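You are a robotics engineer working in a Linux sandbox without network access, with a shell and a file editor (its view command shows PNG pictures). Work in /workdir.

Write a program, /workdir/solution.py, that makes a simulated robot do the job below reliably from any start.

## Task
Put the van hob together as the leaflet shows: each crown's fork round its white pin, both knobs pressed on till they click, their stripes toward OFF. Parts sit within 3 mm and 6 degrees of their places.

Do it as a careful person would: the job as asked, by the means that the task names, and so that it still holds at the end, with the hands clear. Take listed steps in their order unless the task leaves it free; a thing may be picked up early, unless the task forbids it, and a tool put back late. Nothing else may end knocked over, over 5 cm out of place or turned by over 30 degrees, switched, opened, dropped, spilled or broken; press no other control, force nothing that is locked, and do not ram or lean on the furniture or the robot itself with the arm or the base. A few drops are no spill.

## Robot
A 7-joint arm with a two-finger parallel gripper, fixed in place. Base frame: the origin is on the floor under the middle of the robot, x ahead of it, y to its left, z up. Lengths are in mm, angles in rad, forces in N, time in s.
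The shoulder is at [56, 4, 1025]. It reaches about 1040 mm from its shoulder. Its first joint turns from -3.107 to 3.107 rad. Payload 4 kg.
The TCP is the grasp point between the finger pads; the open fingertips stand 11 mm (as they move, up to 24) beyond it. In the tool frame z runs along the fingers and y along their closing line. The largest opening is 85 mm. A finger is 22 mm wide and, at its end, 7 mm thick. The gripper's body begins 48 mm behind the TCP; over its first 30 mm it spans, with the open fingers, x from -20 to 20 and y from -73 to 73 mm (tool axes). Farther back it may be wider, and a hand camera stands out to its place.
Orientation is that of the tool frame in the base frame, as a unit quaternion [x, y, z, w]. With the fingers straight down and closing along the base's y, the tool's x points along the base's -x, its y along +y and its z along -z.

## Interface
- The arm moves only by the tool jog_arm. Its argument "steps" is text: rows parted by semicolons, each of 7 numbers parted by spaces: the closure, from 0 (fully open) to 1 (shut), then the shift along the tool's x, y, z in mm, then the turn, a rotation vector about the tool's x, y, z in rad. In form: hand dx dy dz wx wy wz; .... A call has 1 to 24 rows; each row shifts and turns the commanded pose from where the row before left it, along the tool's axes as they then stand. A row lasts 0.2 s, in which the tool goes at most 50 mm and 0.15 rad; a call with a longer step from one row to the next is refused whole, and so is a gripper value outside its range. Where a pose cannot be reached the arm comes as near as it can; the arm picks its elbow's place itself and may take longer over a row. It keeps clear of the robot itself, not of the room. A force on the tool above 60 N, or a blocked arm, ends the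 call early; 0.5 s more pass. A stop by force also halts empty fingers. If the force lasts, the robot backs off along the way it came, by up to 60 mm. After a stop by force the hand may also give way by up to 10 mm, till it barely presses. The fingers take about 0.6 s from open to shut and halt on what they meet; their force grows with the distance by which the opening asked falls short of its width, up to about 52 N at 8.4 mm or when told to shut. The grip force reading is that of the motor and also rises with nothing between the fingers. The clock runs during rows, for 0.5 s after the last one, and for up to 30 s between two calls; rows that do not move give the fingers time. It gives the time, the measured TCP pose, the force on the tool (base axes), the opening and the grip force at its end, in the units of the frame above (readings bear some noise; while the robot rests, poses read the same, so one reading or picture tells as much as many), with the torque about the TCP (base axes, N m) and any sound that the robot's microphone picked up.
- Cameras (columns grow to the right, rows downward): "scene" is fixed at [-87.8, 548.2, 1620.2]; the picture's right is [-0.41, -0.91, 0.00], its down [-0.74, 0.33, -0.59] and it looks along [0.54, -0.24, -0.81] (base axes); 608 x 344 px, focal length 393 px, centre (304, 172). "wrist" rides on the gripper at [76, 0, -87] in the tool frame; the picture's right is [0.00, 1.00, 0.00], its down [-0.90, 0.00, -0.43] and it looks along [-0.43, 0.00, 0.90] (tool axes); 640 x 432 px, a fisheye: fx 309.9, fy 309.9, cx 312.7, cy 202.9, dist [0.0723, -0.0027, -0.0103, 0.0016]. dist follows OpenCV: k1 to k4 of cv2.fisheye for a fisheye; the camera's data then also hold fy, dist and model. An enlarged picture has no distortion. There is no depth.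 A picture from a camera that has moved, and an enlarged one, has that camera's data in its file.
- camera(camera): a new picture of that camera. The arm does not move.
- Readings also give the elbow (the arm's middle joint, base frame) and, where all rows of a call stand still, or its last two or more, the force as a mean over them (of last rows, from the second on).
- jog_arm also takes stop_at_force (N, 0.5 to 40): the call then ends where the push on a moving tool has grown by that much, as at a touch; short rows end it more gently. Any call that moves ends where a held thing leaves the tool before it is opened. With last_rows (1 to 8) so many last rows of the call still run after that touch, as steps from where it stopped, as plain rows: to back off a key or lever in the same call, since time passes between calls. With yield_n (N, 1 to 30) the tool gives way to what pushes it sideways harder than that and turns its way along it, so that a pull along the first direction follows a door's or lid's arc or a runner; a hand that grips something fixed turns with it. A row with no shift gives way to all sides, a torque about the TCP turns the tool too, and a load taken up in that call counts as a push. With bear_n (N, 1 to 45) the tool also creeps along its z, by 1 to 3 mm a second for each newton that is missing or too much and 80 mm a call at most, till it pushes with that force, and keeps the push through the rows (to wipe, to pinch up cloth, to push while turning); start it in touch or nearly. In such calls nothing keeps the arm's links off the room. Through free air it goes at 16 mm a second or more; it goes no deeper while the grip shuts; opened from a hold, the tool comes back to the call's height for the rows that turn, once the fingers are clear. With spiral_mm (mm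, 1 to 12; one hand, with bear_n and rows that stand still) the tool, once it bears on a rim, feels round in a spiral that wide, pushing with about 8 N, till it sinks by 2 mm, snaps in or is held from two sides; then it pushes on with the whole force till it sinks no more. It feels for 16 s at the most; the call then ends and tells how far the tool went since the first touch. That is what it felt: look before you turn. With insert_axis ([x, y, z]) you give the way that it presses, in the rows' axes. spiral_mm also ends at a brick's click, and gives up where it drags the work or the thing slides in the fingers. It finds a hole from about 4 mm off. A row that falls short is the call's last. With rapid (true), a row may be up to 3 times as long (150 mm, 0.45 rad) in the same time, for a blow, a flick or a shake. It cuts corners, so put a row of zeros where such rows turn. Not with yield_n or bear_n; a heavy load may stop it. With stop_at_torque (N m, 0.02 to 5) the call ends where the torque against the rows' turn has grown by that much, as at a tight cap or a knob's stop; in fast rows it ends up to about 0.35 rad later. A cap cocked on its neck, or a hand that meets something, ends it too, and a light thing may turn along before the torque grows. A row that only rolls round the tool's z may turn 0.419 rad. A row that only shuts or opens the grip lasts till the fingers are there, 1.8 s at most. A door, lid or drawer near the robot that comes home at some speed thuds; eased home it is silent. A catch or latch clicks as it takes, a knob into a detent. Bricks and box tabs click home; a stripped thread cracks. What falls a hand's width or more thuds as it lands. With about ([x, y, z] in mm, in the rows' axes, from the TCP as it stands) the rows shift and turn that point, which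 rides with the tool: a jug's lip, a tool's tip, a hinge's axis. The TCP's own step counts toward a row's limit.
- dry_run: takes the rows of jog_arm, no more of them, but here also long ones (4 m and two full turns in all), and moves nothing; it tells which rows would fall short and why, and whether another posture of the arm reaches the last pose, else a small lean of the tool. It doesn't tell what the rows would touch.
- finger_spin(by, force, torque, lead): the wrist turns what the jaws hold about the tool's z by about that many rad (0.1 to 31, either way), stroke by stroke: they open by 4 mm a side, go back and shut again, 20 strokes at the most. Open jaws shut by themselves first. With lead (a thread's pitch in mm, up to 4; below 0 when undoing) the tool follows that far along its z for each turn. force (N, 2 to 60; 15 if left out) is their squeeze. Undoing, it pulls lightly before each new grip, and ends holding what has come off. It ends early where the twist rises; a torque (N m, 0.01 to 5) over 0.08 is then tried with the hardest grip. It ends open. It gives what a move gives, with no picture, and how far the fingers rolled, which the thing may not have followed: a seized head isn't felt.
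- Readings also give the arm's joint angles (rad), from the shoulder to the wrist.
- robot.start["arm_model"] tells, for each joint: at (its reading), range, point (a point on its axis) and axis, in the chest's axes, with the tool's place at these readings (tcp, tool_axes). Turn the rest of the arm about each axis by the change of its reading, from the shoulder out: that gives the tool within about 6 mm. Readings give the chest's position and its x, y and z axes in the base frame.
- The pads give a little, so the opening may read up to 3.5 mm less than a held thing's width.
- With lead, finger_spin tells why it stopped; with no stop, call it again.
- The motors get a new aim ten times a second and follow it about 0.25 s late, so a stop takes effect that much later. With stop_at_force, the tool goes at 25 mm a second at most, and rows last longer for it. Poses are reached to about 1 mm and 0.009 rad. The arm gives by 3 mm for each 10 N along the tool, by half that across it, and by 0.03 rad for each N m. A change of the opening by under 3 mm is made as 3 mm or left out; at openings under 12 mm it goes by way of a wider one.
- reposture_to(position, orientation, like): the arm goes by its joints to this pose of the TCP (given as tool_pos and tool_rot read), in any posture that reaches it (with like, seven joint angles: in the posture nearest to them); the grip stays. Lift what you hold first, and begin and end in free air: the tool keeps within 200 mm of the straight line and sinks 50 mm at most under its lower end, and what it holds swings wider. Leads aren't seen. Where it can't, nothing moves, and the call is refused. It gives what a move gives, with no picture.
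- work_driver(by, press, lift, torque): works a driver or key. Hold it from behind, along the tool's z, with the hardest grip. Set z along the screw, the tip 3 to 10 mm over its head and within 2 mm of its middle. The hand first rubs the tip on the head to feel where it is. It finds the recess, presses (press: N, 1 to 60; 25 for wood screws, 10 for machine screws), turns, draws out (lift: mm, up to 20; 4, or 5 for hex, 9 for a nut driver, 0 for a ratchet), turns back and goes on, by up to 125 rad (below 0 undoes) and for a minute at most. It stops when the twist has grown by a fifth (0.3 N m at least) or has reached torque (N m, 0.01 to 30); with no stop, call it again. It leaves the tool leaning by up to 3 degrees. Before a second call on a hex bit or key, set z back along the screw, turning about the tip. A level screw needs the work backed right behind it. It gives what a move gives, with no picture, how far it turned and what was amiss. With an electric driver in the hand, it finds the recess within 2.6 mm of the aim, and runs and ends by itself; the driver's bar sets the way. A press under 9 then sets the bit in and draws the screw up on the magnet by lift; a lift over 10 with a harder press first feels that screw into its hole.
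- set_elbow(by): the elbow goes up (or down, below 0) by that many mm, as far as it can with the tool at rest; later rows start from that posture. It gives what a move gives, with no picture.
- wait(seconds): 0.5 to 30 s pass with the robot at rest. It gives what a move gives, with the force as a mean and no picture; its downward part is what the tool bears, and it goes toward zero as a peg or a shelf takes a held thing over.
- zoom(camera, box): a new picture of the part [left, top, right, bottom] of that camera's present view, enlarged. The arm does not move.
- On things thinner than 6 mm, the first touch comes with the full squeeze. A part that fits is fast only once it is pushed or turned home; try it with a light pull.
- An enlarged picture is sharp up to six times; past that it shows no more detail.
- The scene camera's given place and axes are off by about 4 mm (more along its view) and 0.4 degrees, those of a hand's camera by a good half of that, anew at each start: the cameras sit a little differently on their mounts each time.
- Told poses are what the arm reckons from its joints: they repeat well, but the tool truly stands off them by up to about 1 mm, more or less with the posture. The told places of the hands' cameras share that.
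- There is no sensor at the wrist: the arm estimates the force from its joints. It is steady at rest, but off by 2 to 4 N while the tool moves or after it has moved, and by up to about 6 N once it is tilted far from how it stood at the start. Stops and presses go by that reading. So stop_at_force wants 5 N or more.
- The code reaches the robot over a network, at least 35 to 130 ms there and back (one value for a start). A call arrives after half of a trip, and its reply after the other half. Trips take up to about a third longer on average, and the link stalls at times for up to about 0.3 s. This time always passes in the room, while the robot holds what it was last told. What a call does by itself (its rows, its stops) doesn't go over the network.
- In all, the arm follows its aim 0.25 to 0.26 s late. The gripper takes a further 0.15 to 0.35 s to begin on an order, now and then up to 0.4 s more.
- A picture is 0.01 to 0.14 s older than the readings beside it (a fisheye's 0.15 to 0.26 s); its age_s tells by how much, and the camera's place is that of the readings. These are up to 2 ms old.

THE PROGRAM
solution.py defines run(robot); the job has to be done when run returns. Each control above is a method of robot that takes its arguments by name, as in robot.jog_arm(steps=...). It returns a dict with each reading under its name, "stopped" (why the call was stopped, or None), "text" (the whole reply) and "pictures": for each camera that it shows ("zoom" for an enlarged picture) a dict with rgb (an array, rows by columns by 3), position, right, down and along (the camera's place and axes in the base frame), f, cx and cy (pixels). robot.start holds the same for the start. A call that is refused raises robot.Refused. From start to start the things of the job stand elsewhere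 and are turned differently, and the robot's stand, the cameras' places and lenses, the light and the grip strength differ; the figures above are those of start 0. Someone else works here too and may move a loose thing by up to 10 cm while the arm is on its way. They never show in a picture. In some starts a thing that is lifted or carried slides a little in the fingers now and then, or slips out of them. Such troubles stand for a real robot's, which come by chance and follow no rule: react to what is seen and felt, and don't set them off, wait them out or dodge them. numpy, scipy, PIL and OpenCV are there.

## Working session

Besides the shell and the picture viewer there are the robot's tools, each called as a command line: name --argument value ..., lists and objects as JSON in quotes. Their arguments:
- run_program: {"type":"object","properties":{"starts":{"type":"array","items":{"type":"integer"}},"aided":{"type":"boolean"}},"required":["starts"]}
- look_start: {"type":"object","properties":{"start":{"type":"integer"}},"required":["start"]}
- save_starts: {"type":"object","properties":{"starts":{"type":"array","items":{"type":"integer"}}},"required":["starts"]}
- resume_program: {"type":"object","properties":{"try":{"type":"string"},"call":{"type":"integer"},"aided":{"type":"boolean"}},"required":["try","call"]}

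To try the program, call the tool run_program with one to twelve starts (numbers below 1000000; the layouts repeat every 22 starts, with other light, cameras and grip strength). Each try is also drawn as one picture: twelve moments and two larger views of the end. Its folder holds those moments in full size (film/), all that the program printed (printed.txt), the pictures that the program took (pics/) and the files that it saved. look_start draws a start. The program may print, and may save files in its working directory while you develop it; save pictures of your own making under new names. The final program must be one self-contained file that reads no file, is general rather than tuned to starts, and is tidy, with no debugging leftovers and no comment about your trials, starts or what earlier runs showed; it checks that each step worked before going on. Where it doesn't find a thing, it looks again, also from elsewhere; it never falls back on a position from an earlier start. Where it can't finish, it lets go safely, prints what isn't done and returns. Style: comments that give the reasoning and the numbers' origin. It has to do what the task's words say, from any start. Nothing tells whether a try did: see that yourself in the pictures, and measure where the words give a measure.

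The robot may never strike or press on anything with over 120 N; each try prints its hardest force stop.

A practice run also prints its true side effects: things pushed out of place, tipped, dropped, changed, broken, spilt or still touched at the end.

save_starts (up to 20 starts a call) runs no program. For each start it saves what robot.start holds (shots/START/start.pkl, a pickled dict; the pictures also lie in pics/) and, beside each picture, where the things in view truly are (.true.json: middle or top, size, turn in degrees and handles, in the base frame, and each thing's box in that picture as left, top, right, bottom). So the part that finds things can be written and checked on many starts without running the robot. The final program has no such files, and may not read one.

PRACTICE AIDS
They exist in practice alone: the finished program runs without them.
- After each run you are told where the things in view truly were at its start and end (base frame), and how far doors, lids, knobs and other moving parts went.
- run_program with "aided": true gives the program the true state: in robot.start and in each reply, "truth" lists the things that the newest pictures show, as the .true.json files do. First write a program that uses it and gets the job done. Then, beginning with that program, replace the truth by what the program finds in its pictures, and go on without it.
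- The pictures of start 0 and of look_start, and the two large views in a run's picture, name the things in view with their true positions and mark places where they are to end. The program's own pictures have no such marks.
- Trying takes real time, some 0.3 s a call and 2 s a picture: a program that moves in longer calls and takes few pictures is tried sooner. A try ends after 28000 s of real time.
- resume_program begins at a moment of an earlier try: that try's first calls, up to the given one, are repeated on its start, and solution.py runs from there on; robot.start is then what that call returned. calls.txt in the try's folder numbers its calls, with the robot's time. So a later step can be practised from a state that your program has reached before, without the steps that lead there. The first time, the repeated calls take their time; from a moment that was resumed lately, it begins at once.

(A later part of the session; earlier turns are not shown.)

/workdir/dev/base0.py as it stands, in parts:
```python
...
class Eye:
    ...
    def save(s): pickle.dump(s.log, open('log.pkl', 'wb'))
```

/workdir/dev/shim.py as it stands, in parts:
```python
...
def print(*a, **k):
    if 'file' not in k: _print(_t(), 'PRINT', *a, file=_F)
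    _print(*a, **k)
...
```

run_program --starts '[51,53,54,55,56,57,58,59,60,61,62,63]' --aided false

```text
start 51: the program ran to its end; ended at 623 s after 399 calls; force stops 0; side effects: none; picture: runs/029_start51/film.png
truly, at the start (base frame, mm): large burner crown middle [639.0, 18.0, 750.0], turned 33.0 degrees; large burner lid middle [464.0, 214.0, 747.0], turned -135.0 degrees; small burner crown middle [580.0, 100.0, 750.0], turned -58.0 degrees; small burner lid middle [752.0, -21.0, 747.0], turned -77.0 degrees; pan support middle [434.0, 585.0, 764.0], turned -125.0 degrees; pan support middle [978.0, 194.0, 764.0], turned -109.0 degrees; hob knob middle [376.0, 368.0, 753.0], turned -31.0 degrees; hob knob middle [770.0, 99.0, 753.0], turned 7.0 degrees; van hob middle [640.0, 301.0, 771.0], turned -45.0 degrees
truly, at the end (base frame, mm): large burner crown middle [590.0, 378.0, 793.0], turned -44.0 degrees; large burner lid middle [595.0, 382.0, 804.0], turned 150.0 degrees; small burner crown middle [718.0, 250.0, 793.0], turned -44.0 degrees; small burner lid middle [722.0, 255.0, 804.0], turned -62.0 degrees; pan support middle [595.0, 382.0, 798.0], turned 135.0 degrees; pan support middle [721.0, 254.0, 798.0], turned -45.0 degrees; hob knob middle [558.0, 275.0, 797.0], turned -45.0 degrees; hob knob middle [614.0, 219.0, 797.0], turned -45.0 degrees; van hob middle [640.0, 301.0, 771.0], turned -45.0 degrees
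Trying again: the small crown is not where it was.
The hob is together.

start 53: the program ran to its end; ended at 622 s after 386 calls; force stops 0; side effects: none; picture: runs/029_start53/film.png
truly, at the start (base frame, mm): large burner crown middle [670.0, -32.0, 750.0], turned 146.0 degrees; large burner lid middle [221.0, 441.0, 747.0], turned 170.0 degrees; small burner crown middle [456.0, 189.0, 750.0], turned -47.0 degrees; small burner lid middle [768.0, -126.0, 747.0], turned 40.0 degrees; pan support middle [390.0, 588.0, 764.0], turned -103.0 degrees; pan support middle [840.0, 18.0, 764.0], turned -140.0 degrees; hob knob middle [302.0, 351.0, 753.0], turned 53.0 degrees; hob knob middle [588.0, 63.0, 753.0], turned 42.0 degrees; terminal thumb nut middle [204.0, 574.0, 751.0], turned -45.0 degrees; terminal thumb nut middle [164.0, 614.0, 751.0], turned -45.0 degrees; terminal thumb nut middle [246.0, 617.0, 751.0], turned -45.0 degrees; terminal thumb nut middle [206.0, 656.0, 751.0], turned -45.0 degrees; copper cell link middle [106.0, 672.0, 746.0], turned -49.0 degrees
truly, at the end (base frame, mm): large burner crown middle [555.0, 343.0, 793.0], turned -46.0 degrees; large burner lid middle [560.0, 346.0, 804.0], turned -161.0 degrees; small burner crown middle [682.0, 215.0, 793.0], turned -44.0 degrees; small burner lid middle [686.0, 220.0, 804.0], turned 70.0 degrees; pan support middle [559.0, 347.0, 798.0], turned -135.0 degrees; pan support middle [685.0, 219.0, 798.0], turned -135.0 degrees; hob knob middle [523.0, 240.0, 797.0], turned -46.0 degrees; hob knob middle [579.0, 183.0, 797.0], turned -45.0 degrees; van hob middle [605.0, 265.0, 771.0], turned -45.0 degrees
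The hob is together.

start 54: the program ran to its end; ended at 593 s after 388 calls; force stops 0; side effects: none; picture: runs/029_start54/film.png
truly, at the start (base frame, mm): large burner crown middle [718.0, -52.0, 750.0], turned -22.0 degrees; large burner lid middle [278.0, 329.0, 747.0], turned 111.0 degrees; small burner crown middle [512.0, 129.0, 750.0], turned 71.0 degrees; small burner lid middle [825.0, -141.0, 747.0], turned -110.0 degrees; pan support middle [466.0, 498.0, 764.0], turned 173.0 degrees; pan support middle [863.0, 19.0, 764.0], turned 166.0 degrees; hob knob middle [435.0, 178.0, 753.0], turned 126.0 degrees; hob knob middle [614.0, 35.0, 753.0], turned -19.0 degrees; terminal thumb nut middle [239.0, 539.0, 751.0], turned -45.0 degrees; terminal thumb nut middle [281.0, 581.0, 751.0], turned -45.0 degrees; terminal thumb nut middle [199.0, 578.0, 751.0], turned -45.0 degrees; terminal thumb nut middle [324.0, 624.0, 751.0], turned -45.0 degrees; terminal thumb nut middle [242.0, 621.0, 751.0], turned -45.0 degrees; terminal thumb nut middle [284.0, 663.0, 751.0], turned -45.0 degrees
truly, at the end (base frame, mm): large burner crown middle [591.0, 308.0, 793.0], turned -45.0 degrees; large burner lid middle [594.0, 312.0, 804.0], turned -8.0 degrees; small burner crown middle [718.0, 180.0, 793.0], turned -44.0 degrees; small burner lid middle [722.0, 183.0, 804.0], turned -80.0 degrees; pan support middle [722.0, 184.0, 798.0], turned 135.0 degrees; pan support middle [594.0, 311.0, 798.0], turned 135.0 degrees; hob knob middle [558.0, 204.0, 797.0], turned -45.0 degrees; hob knob middle [615.0, 148.0, 797.0], turned -45.0 degrees; van hob middle [640.0, 230.0, 771.0], turned -45.0 degrees
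The hob is together.

start 55: the program ran to its end; ended at 706 s after 430 calls; force stops 0; side effects: none; picture: runs/029_start55/film.png
truly, at the start (base frame, mm): large burner crown middle [676.0, -33.0, 750.0], turned -62.0 degrees; large burner lid middle [402.0, 241.0, 747.0], turned 125.0 degrees; small burner crown middle [336.0, 476.0, 750.0], turned -86.0 degrees; small burner lid middle [886.0, 17.0, 747.0], turned 60.0 degrees; pan support middle [449.0, 609.0, 764.0], turned 93.0 degrees; pan support middle [988.0, 136.0, 764.0], turned 179.0 degrees; hob knob middle [485.0, 143.0, 753.0], turned -124.0 degrees; hob knob middle [602.0, 22.0, 753.0], turned -49.0 degrees
truly, at the end (base frame, mm): large burner crown middle [555.0, 342.0, 793.0], turned -44.0 degrees; large burner lid middle [559.0, 346.0, 804.0], turned 129.0 degrees; small burner crown middle [682.0, 216.0, 793.0], turned -45.0 degrees; small burner lid middle [686.0, 220.0, 804.0], turned 119.0 degrees; pan support middle [558.0, 346.0, 798.0], turned 45.0 degrees; pan support middle [686.0, 219.0, 798.0], turned -135.0 degrees; hob knob middle [579.0, 183.0, 797.0], turned -45.0 degrees; hob knob middle [523.0, 240.0, 797.0], turned -45.0 degrees; van hob middle [605.0, 265.0, 771.0], turned -45.0 degrees
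Trying again: the arm stopped: stopped in row 4: the held thing left the tool; the commanded pose is now the measured one.
Trying again: the large crown is not where it was.
The hob is together.

start 56: the program ran to its end; ended at 681 s after 425 calls; force stops 0; side effects: none; picture: runs/029_start56/film.png
truly, at the start (base frame, mm): large burner crown middle [731.0, -58.0, 750.0], turned -174.0 degrees; large burner lid middle [259.0, 452.0, 747.0], turned -10.0 degrees; small burner crown middle [140.0, 441.0, 750.0], turned -111.0 degrees; small burner lid middle [790.0, 14.0, 747.0], turned 3.0 degrees; pan support middle [363.0, 616.0, 764.0], turned -50.0 degrees; pan support middle [853.0, 165.0, 764.0], turned 106.0 degrees; hob knob middle [194.0, 350.0, 753.0], turned -139.0 degrees; hob knob middle [408.0, 125.0, 753.0], turned 144.0 degrees; van hob middle [534.0, 265.0, 771.0], turned -45.0 degrees; hob leaflet middle [749.0, 528.0, 873.0], turned -44.0 degrees
truly, at the end (base frame, mm): large burner crown middle [484.0, 343.0, 793.0], turned -46.0 degrees; large burner lid middle [488.0, 347.0, 804.0], turned 49.0 degrees; small burner crown middle [612.0, 216.0, 793.0], turned -44.0 degrees; small burner lid middle [616.0, 220.0, 804.0], turned 18.0 degrees; pan support middle [489.0, 347.0, 798.0], turned -45.0 degrees; pan support middle [616.0, 220.0, 798.0], turned -135.0 degrees; hob knob middle [508.0, 183.0, 797.0], turned -45.0 degrees; hob knob middle [452.0, 240.0, 797.0], turned -45.0 degrees; van hob middle [534.0, 265.0, 771.0], turned -45.0 degrees
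Trying again: the large lid is not where it was.
The hob is together.

start 57: the program ran to its end; ended at 636 s after 401 calls; force stops 0; side effects: none; picture: runs/029_start57/film.png
truly, at the start (base frame, mm): large burner crown middle [716.0, -58.0, 750.0], turned 139.0 degrees; large burner lid middle [181.0, 424.0, 747.0], turned -120.0 degrees; small burner crown middle [279.0, 249.0, 750.0], turned 11.0 degrees; small burner lid middle [690.0, 64.0, 747.0], turned 70.0 degrees; pan support middle [359.0, 516.0, 764.0], turned 100.0 degrees; pan support middle [855.0, 114.0, 764.0], turned 144.0 degrees; hob knob middle [278.0, 386.0, 753.0], turned -67.0 degrees; hob knob middle [547.0, -17.0, 753.0], turned -67.0 degrees; van hob middle [534.0, 265.0, 771.0], turned -45.0 degrees
truly, at the end (base frame, mm): large burner crown middle [484.0, 343.0, 793.0], turned -45.0 degrees; large burner lid middle [487.0, 347.0, 804.0], turned 164.0 degrees; small burner crown middle [612.0, 215.0, 793.0], turned -46.0 degrees; small burner lid middle [616.0, 219.0, 804.0], turned 115.0 degrees; pan support middle [488.0, 347.0, 798.0], turned 45.0 degrees; pan support middle [615.0, 218.0, 798.0], turned -135.0 degrees; hob knob middle [508.0, 183.0, 797.0], turned -45.0 degrees; hob knob middle [452.0, 240.0, 797.0], turned -45.0 degrees; van hob middle [534.0, 265.0, 771.0], turned -45.0 degrees
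Trying again: the large lid is not where it was.
The hob is together.

start 58: the program ran to its end; ended at 612 s after 385 calls; force stops 0; side effects: none; picture: runs/029_start58/film.png
truly, at the start (base frame, mm): large burner crown middle [783.0, 111.0, 750.0], turned 16.0 degrees; large burner lid middle [211.0, 446.0, 747.0], turned -106.0 degrees; small burner crown middle [354.0, 289.0, 750.0], turned 66.0 degrees; small burner lid middle [691.0, -23.0, 747.0], turned -116.0 degrees; pan support middle [343.0, 617.0, 764.0], turned -46.0 degrees; pan support middle [910.0, 169.0, 764.0], turned -133.0 degrees; hob knob middle [346.0, 425.0, 753.0], turned -111.0 degrees; hob knob middle [786.0, -36.0, 753.0], turned 82.0 degrees; van hob middle [569.0, 301.0, 771.0], turned -45.0 degrees
truly, at the end (base frame, mm): large burner crown middle [520.0, 378.0, 793.0], turned -44.0 degrees; large burner lid middle [523.0, 382.0, 804.0], turned -61.0 degrees; small burner crown middle [647.0, 250.0, 793.0], turned -44.0 degrees; small burner lid middle [650.0, 254.0, 804.0], turned -101.0 degrees; pan support middle [523.0, 382.0, 798.0], turned -135.0 degrees; pan support middle [650.0, 255.0, 798.0], turned -45.0 degrees; hob knob middle [544.0, 219.0, 797.0], turned -45.0 degrees; hob knob middle [487.0, 275.0, 797.0], turned -45.0 degrees; van hob middle [569.0, 301.0, 771.0], turned -45.0 degrees
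The hob is together.

start 59: the program ran to its end; ended at 616 s after 387 calls; force stops 0; side effects: none; picture: runs/029_start59/film.png
truly, at the start (base frame, mm): large burner crown middle [651.0, -18.0, 750.0], turned 15.0 degrees; large burner lid middle [112.0, 549.0, 747.0], turned 11.0 degrees; small burner crown middle [249.0, 389.0, 750.0], turned -15.0 degrees; small burner lid middle [526.0, 18.0, 747.0], turned 149.0 degrees; pan support middle [358.0, 612.0, 764.0], turned 65.0 degrees; pan support middle [780.0, 136.0, 764.0], turned 124.0 degrees; hob knob middle [360.0, 257.0, 753.0], turned 147.0 degrees; hob knob middle [428.0, 198.0, 753.0], turned -154.0 degrees; terminal thumb nut middle [133.0, 645.0, 751.0], turned -45.0 degrees; terminal thumb nut middle [93.0, 684.0, 751.0], turned -45.0 degrees; terminal thumb nut middle [175.0, 687.0, 751.0], turned -45.0 degrees; terminal thumb nut middle [136.0, 727.0, 751.0], turned -45.0 degrees
truly, at the end (base frame, mm): large burner crown middle [484.0, 414.0, 793.0], turned -44.0 degrees; large burner lid middle [488.0, 418.0, 804.0], turned -79.0 degrees; small burner crown middle [612.0, 286.0, 793.0], turned -44.0 degrees; small burner lid middle [616.0, 290.0, 804.0], turned 104.0 degrees; pan support middle [615.0, 289.0, 798.0], turned 45.0 degrees; pan support middle [488.0, 418.0, 798.0], turned 135.0 degrees; hob knob middle [452.0, 310.0, 797.0], turned -45.0 degrees; hob knob middle [508.0, 254.0, 797.0], turned -45.0 degrees; van hob middle [534.0, 336.0, 771.0], turned -45.0 degrees
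The hob is together.

start 60: the program ran to its end; ended at 639 s after 401 calls; force stops 0; side effects: none; picture: runs/029_start60/film.png
truly, at the start (base frame, mm): large burner crown middle [595.0, 91.0, 750.0], turned -36.0 degrees; large burner lid middle [318.0, 423.0, 747.0], turned 5.0 degrees; small burner crown middle [265.0, 511.0, 750.0], turned 134.0 degrees; small burner lid middle [782.0, -97.0, 747.0], turned 15.0 degrees; pan support middle [410.0, 587.0, 764.0], turned 103.0 degrees; pan support middle [869.0, 132.0, 764.0], turned -98.0 degrees; hob knob middle [534.0, 180.0, 753.0], turned 178.0 degrees; hob knob middle [363.0, 319.0, 753.0], turned 94.0 degrees
truly, at the end (base frame, mm): large burner crown middle [555.0, 413.0, 793.0], turned -44.0 degrees; large burner lid middle [559.0, 417.0, 804.0], turned 65.0 degrees; small burner crown middle [682.0, 287.0, 793.0], turned -46.0 degrees; small burner lid middle [686.0, 291.0, 804.0], turned 63.0 degrees; pan support middle [558.0, 417.0, 798.0], turned 45.0 degrees; pan support middle [686.0, 290.0, 798.0], turned -135.0 degrees; hob knob middle [523.0, 311.0, 797.0], turned -45.0 degrees; hob knob middle [579.0, 254.0, 797.0], turned -45.0 degrees; van hob middle [605.0, 336.0, 771.0], turned -45.0 degrees
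The hob is together.

start 61: the program ran to its end; ended at 642 s after 387 calls; force stops 0; side effects: none; picture: runs/029_start61/film.png
truly, at the start (base frame, mm): large burner crown middle [678.0, 117.0, 750.0], turned 111.0 degrees; large burner lid middle [125.0, 484.0, 747.0], turned -159.0 degrees; small burner crown middle [247.0, 483.0, 750.0], turned -111.0 degrees; small burner lid middle [784.0, 69.0, 747.0], turned 107.0 degrees; pan support middle [368.0, 662.0, 764.0], turned 68.0 degrees; pan support middle [839.0, 224.0, 764.0], turned -112.0 degrees; hob knob middle [353.0, 238.0, 753.0], turned 152.0 degrees; hob knob middle [650.0, 24.0, 753.0], turned -33.0 degrees; van hob middle [534.0, 336.0, 771.0], turned -45.0 degrees
truly, at the end (base frame, mm): large burner crown middle [484.0, 413.0, 793.0], turned -46.0 degrees; large burner lid middle [488.0, 416.0, 804.0], turned -128.0 degrees; small burner crown middle [612.0, 286.0, 793.0], turned -44.0 degrees; small burner lid middle [615.0, 291.0, 804.0], turned 137.0 degrees; pan support middle [616.0, 291.0, 798.0], turned 45.0 degrees; pan support middle [487.0, 417.0, 798.0], turned -135.0 degrees; hob knob middle [452.0, 311.0, 797.0], turned -45.0 degrees; hob knob middle [508.0, 254.0, 797.0], turned -45.0 degrees; van hob middle [534.0, 336.0, 771.0], turned -45.0 degrees
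The hob is together.

start 62: the program ran to its end; ended at 658 s after 414 calls; force stops 0; side effects: none; picture: runs/029_start62/film.png
truly, at the start (base frame, mm): large burner crown middle [693.0, -26.0, 750.0], turned 14.0 degrees; large burner lid middle [186.0, 550.0, 747.0], turned -51.0 degrees; small burner crown middle [216.0, 413.0, 750.0], turned -31.0 degrees; small burner lid middle [583.0, 49.0, 747.0], turned 80.0 degrees; pan support middle [327.0, 612.0, 764.0], turned -51.0 degrees; pan support middle [742.0, 109.0, 764.0], turned 131.0 degrees; hob knob middle [509.0, 133.0, 753.0], turned 161.0 degrees; hob knob middle [484.0, 68.0, 753.0], turned 60.0 degrees; van hob middle [534.0, 336.0, 771.0], turned -45.0 degrees
truly, at the end (base frame, mm): large burner crown middle [485.0, 414.0, 793.0], turned -44.0 degrees; large burner lid middle [489.0, 417.0, 804.0], turned -36.0 degrees; small burner crown middle [611.0, 286.0, 793.0], turned -44.0 degrees; small burner lid middle [615.0, 290.0, 804.0], turned 45.0 degrees; pan support middle [614.0, 290.0, 798.0], turned -135.0 degrees; pan support middle [489.0, 418.0, 798.0], turned 135.0 degrees; hob knob middle [452.0, 311.0, 797.0], turned -45.0 degrees; hob knob middle [508.0, 254.0, 797.0], turned -45.0 degrees; van hob middle [534.0, 336.0, 771.0], turned -45.0 degrees
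Trying again: the arm stopped: stopped in row 7: the held thing left the tool; the commanded pose is now the measured one.
The hob is together.

start 63: the program ran to its end; ended at 656 s after 400 calls; force stops 0; side effects: none; picture: runs/029_start63/film.png
truly, at the start (base frame, mm): large burner crown middle [419.0, 249.0, 750.0], turned 120.0 degrees; large burner lid middle [176.0, 488.0, 747.0], turned -130.0 degrees; small burner crown middle [352.0, 426.0, 750.0], turned -141.0 degrees; small burner lid middle [705.0, 54.0, 747.0], turned 166.0 degrees; pan support middle [380.0, 618.0, 764.0], turned 180.0 degrees; pan support middle [950.0, 181.0, 764.0], turned -27.0 degrees; hob knob middle [558.0, 160.0, 753.0], turned 123.0 degrees; hob knob middle [772.0, 20.0, 753.0], turned 168.0 degrees; terminal thumb nut middle [204.0, 645.0, 751.0], turned -45.0 degrees; terminal thumb nut middle [164.0, 685.0, 751.0], turned -45.0 degrees; terminal thumb nut middle [246.0, 687.0, 751.0], turned -45.0 degrees; terminal thumb nut middle [206.0, 727.0, 751.0], turned -45.0 degrees; terminal thumb nut middle [288.0, 730.0, 751.0], turned -45.0 degrees; copper cell link middle [106.0, 742.0, 746.0], turned -49.0 degrees; terminal thumb nut middle [249.0, 769.0, 751.0], turned -45.0 degrees
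truly, at the end (base frame, mm): large burner crown middle [555.0, 413.0, 793.0], turned -44.0 degrees; large burner lid middle [559.0, 417.0, 804.0], turned 142.0 degrees; small burner crown middle [682.0, 287.0, 793.0], turned -44.0 degrees; small burner lid middle [686.0, 291.0, 804.0], turned -164.0 degrees; pan support middle [558.0, 418.0, 798.0], turned 135.0 degrees; pan support middle [686.0, 291.0, 798.0], turned 45.0 degrees; hob knob middle [523.0, 311.0, 797.0], turned -45.0 degrees; hob knob middle [579.0, 254.0, 797.0], turned -45.0 degrees; van hob middle [605.0, 336.0, 771.0], turned -45.0 degrees
Trying again: the large lid is not where it was.
The hob is together.
```

```bash
cd /workdir && python - <<'E'
import numpy as np
D={51:[(640,301),(590,378,-44),(595,382),(718,250,-44),(722,255),(595,382,135),(721,254,-45),(558,275,-45),(614,219,-45)],
53:[(605,265),(555,343,-46),(560,346),(682,215,-44),(686,220),(559,347,-135),(685,219,-135),(523,240,-46),(579,183,-45)],
54:[(640,230),(591,308,-45),(594,312),(718,180,-44),(722,183),(594,311,135),(722,184,135),(558,204,-45),(615,148,-45)],
55:[(605,265),(555,342,-44),(559,346),(682,216,-45),(686,220),(558,346,45),(686,219,-135),(523,240,-45),(579,183,-45)],
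56:[(534,265),(484,343,-46),(488,347),(612,216,-44),(616,220),(489,347,-45),(616,220,-135),(452,240,-45),(508,183,-45)],
57:[(534,265),(484,343,-45),(487,347),(612,215,-46),(616,219),(488,347,45),(615,218,-135),(452,240,-45),(508,183,-45)],
58:[(569,301),(520,378,-44),(523,382),(647,250,-44),(650,254),(523,382,-135),(650,255,-45),(487,275,-45),(544,219,-45)],
59:[(534,336),(484,414,-44),(488,418),(612,286,-44),(616,290),(488,418,135),(615,289,45),(452,310,-45),(508,254,-45)],
60:[(605,336),(555,413,-44),(559,417),(682,287,-46),(686,291),(558,417,45),(686,290,-135),(523,311,-45),(579,254,-45)],
61:[(534,336),(484,413,-46),(488,416),(612,286,-44),(615,291),(487,417,-135),(616,291,45),(452,311,-45),(508,254,-45)],
62:[(534,336),(485,414,-44),(489,417),(611,286,-44),(615,290),(489,418,135),(614,290,-135),(452,311,-45),(508,254,-45)],
63:[(605,336),(555,413,-44),(559,417),(682,287,-44),(686,291),(558,418,135),(686,291,45),(523,311,-45),(579,254,-45)]}
c=np.sqrt(.5); R=np.array([[c,c],[-c,c]])
seat=np.array([(-90,19.45),(-90,25),(90,19.45),(90,25),(-90,25),(90,25),(-40,-76),(40,-76)])
for k,v in D.items():
    e=[np.linalg.norm(np.array(p[:2])-v[0]-R@s) for p,s in zip(v[1:],seat)]
    print(k,'max mm',round(max(e),1),'max turn',max(abs((p[2]+90)%90-45) for p in v[1:] if len(p)>2))
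from PIL import Image, ImageDraw
import glob
S=215; W=Image.new('RGB',(6*S,8*S))
for i,k in enumerate(D):
    for j,f in enumerate(sorted(glob.glob(f'runs/029_start{k}/pics/*_zoom.png'))[-4:]):
        im=Image.open(f).convert('RGB'); im.thumbnail((S-2,S-2)); ImageDraw.Draw(im).text((3,3),str(k),fill=(255,0,0))
        W.paste(im,((i%3*2+j%2)*S,(i//3*2+j//2)*S))
W.save('pics/ends029.png')
E
cat src/*.py | cmp - solution.py && cmp solution.py runs/029_start63/solution.py && echo same; grep -nE "open\(|pickle|truth|import os|import sys" solution.py
```

```text
51 max mm 1.3 max turn 1
53 max mm 1.3 max turn 1
54 max mm 1.2 max turn 1
55 max mm 1.1 max turn 1
56 max mm 1.2 max turn 1
57 max mm 1.2 max turn 1
58 max mm 1.3 max turn 1
59 max mm 1.1 max turn 1
60 max mm 1.1 max turn 1
61 max mm 1.3 max turn 1
62 max mm 1.3 max turn 1
63 max mm 1.2 max turn 1
same
```

View /workdir/pics/ends029.png

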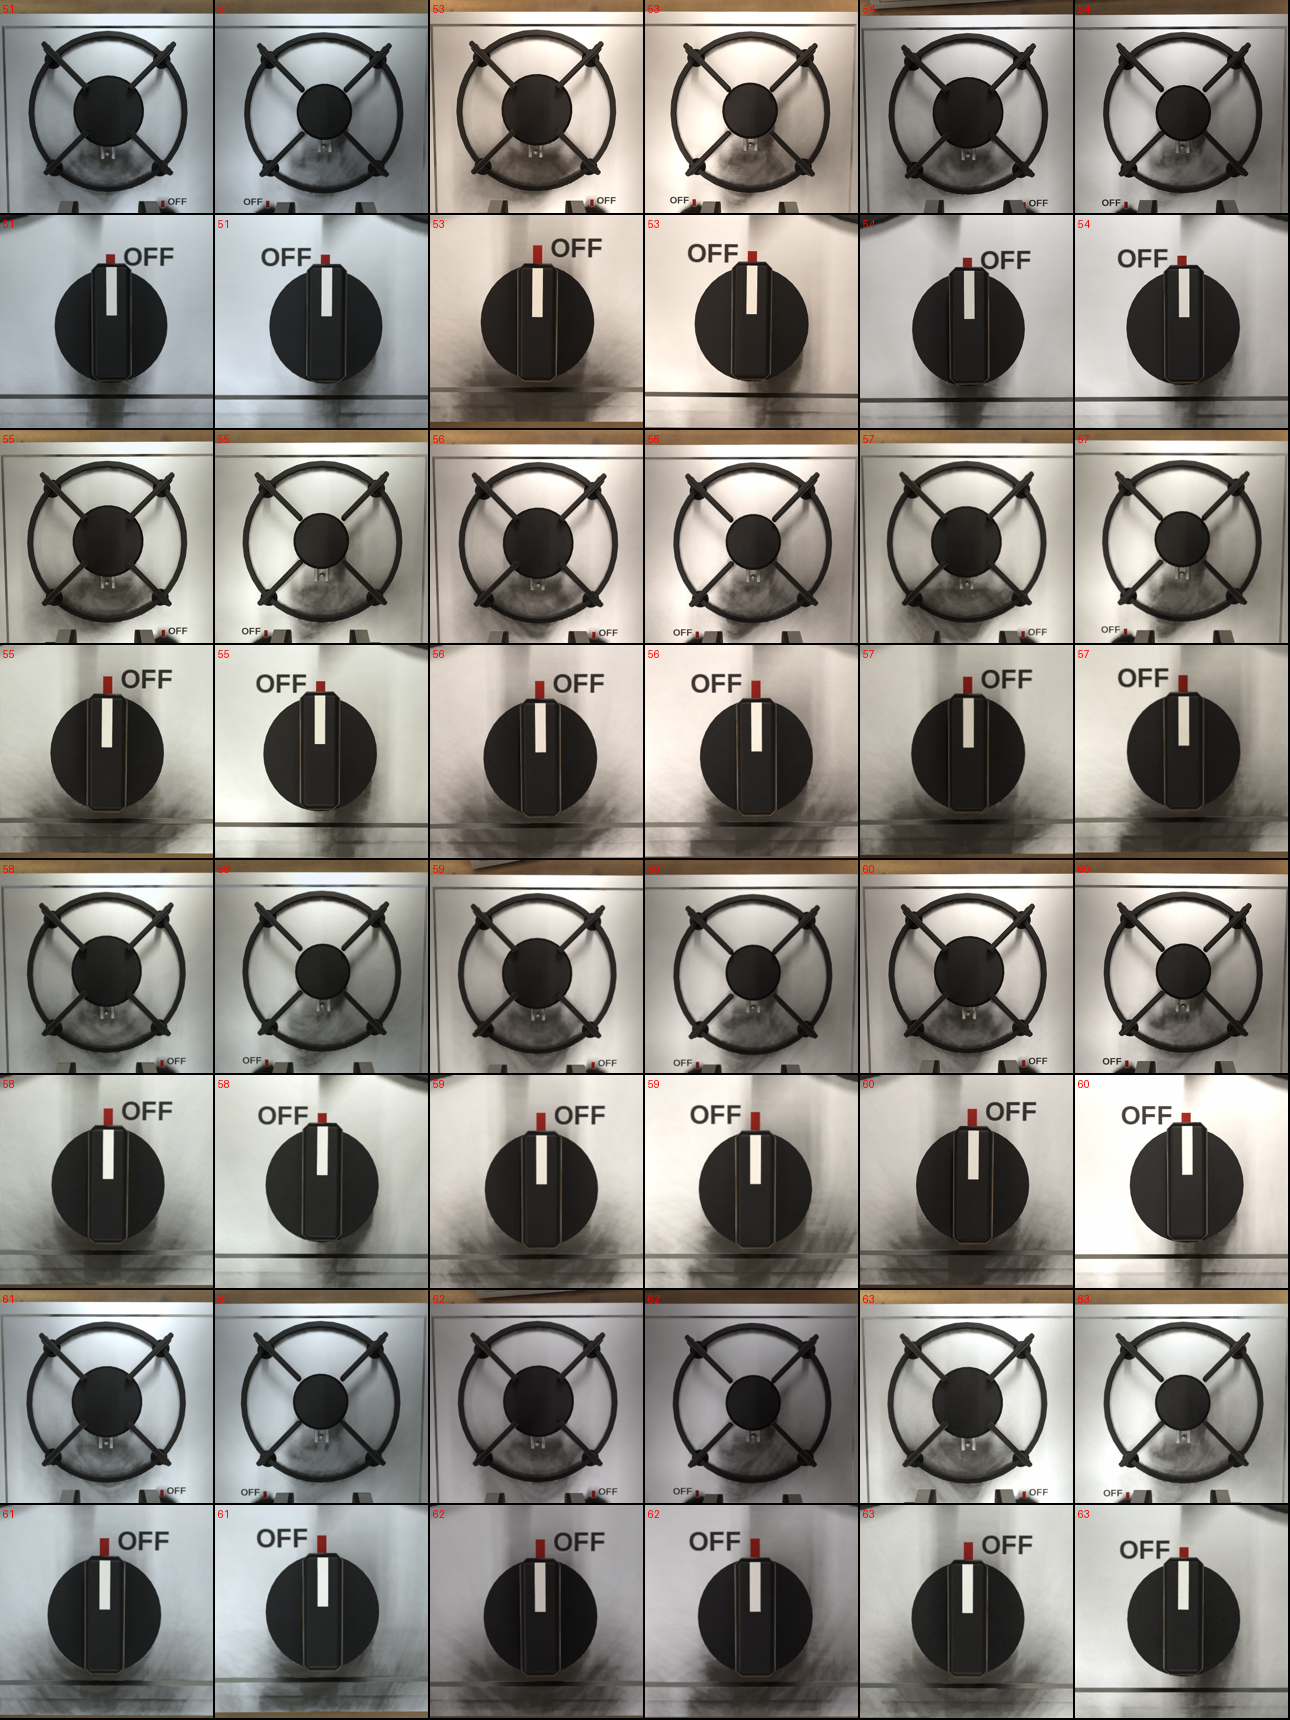

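```bash
cd /workdir && for d in runs/*_start*; do if [ -f $d/printed.txt ] && grep -qE "Not done|Stopped|Traceback" $d/printed.txt; then echo "== $d"; tail -n 4 $d/printed.txt | cut -c1-220; fi; done | tail -n 70
```

```text
== runs/008_start5
Trying again: no grip reaches both the small crown and its seat.
Trying again: no grip reaches both the small crown and its seat.
Stopped: the small crown could not be fitted.
Not done: small crown, large lid, small lid, left pan support, right pan support, left knob, right knob.
== runs/009_start8
Trying again: the arm does not get to [-122.  132.  910.].
Trying again: the arm does not get to [-122.  132.  910.].
Stopped: the large lid could not be fitted.
Not done: large lid, small lid, left pan support, right pan support, left knob, right knob.
== runs/011_start8
    return old(kind, aside)
  File "solution.py", line 1145, in find
    raise Trouble('no %s is to be seen' % kind.name)
<run_path>.Trouble: no large lid is to be seen
== runs/012_start0
Trying again: the large crown is not seen to sit right.
Stopped: no small crown is to be seen.
Not done: small crown, large lid, small lid, left pan support, right pan support, left knob, right knob.
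== runs/012_start3
Stopped: no large crown is to be seen.
Not done: large crown, small crown, large lid, small lid, left pan support, right pan support, left knob, right knob.
== runs/014_start27
Stopped: the arm does not get to [ -59.  382. 1100.].
Not done: large crown, small crown, large lid, small lid, left pan support, right pan support, left knob, right knob.
== runs/015_start1
Trying again: mess.
Stopped: no large crown is to be seen.
Not done: large crown, small crown, large lid, small lid, left pan support, right pan support, left knob, right knob.
== runs/015_start14
Trying again: the fingers closed to 34.4 mm, which is not the small crown.
Trying again: mess.
Stopped: no small crown is to be seen.
Not done: small crown, large lid, small lid, left pan support, right pan support, left knob, right knob.
== runs/015_start27
Trying again: the fingers met something on the way down to the knob.
Trying again: the fingers met something on the way down to the knob.
Stopped: the knob could not be fitted.
Not done: right knob.
== runs/017_start14
    part = self.find(kind, (0, 0, 40, -40)[attempt % 4])
  File "solution.py", line 1236, in find
    raise Trouble('no %s is to be seen' % kind.name)
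<run_path>.Trouble: no small crown is to be seen
== runs/019_start10
Trying again: no grip reaches the large crown.
Trying again: no grip reaches the large crown.
Stopped: the large crown could not be fitted.
Not done: large crown, small crown, large lid, small lid, left pan support, right pan support, left knob, right knob.
== runs/019_start2
Trying again: no grip reaches the small lid.
Trying again: no grip reaches the small lid.
Stopped: the small lid could not be fitted.
Not done: small lid, left pan support, right pan support, left knob, right knob.
== runs/019_start3
Trying again: no grip reaches the knob.
Trying again: no grip reaches the knob.
Stopped: the knob could not be fitted.
Not done: right knob.
```

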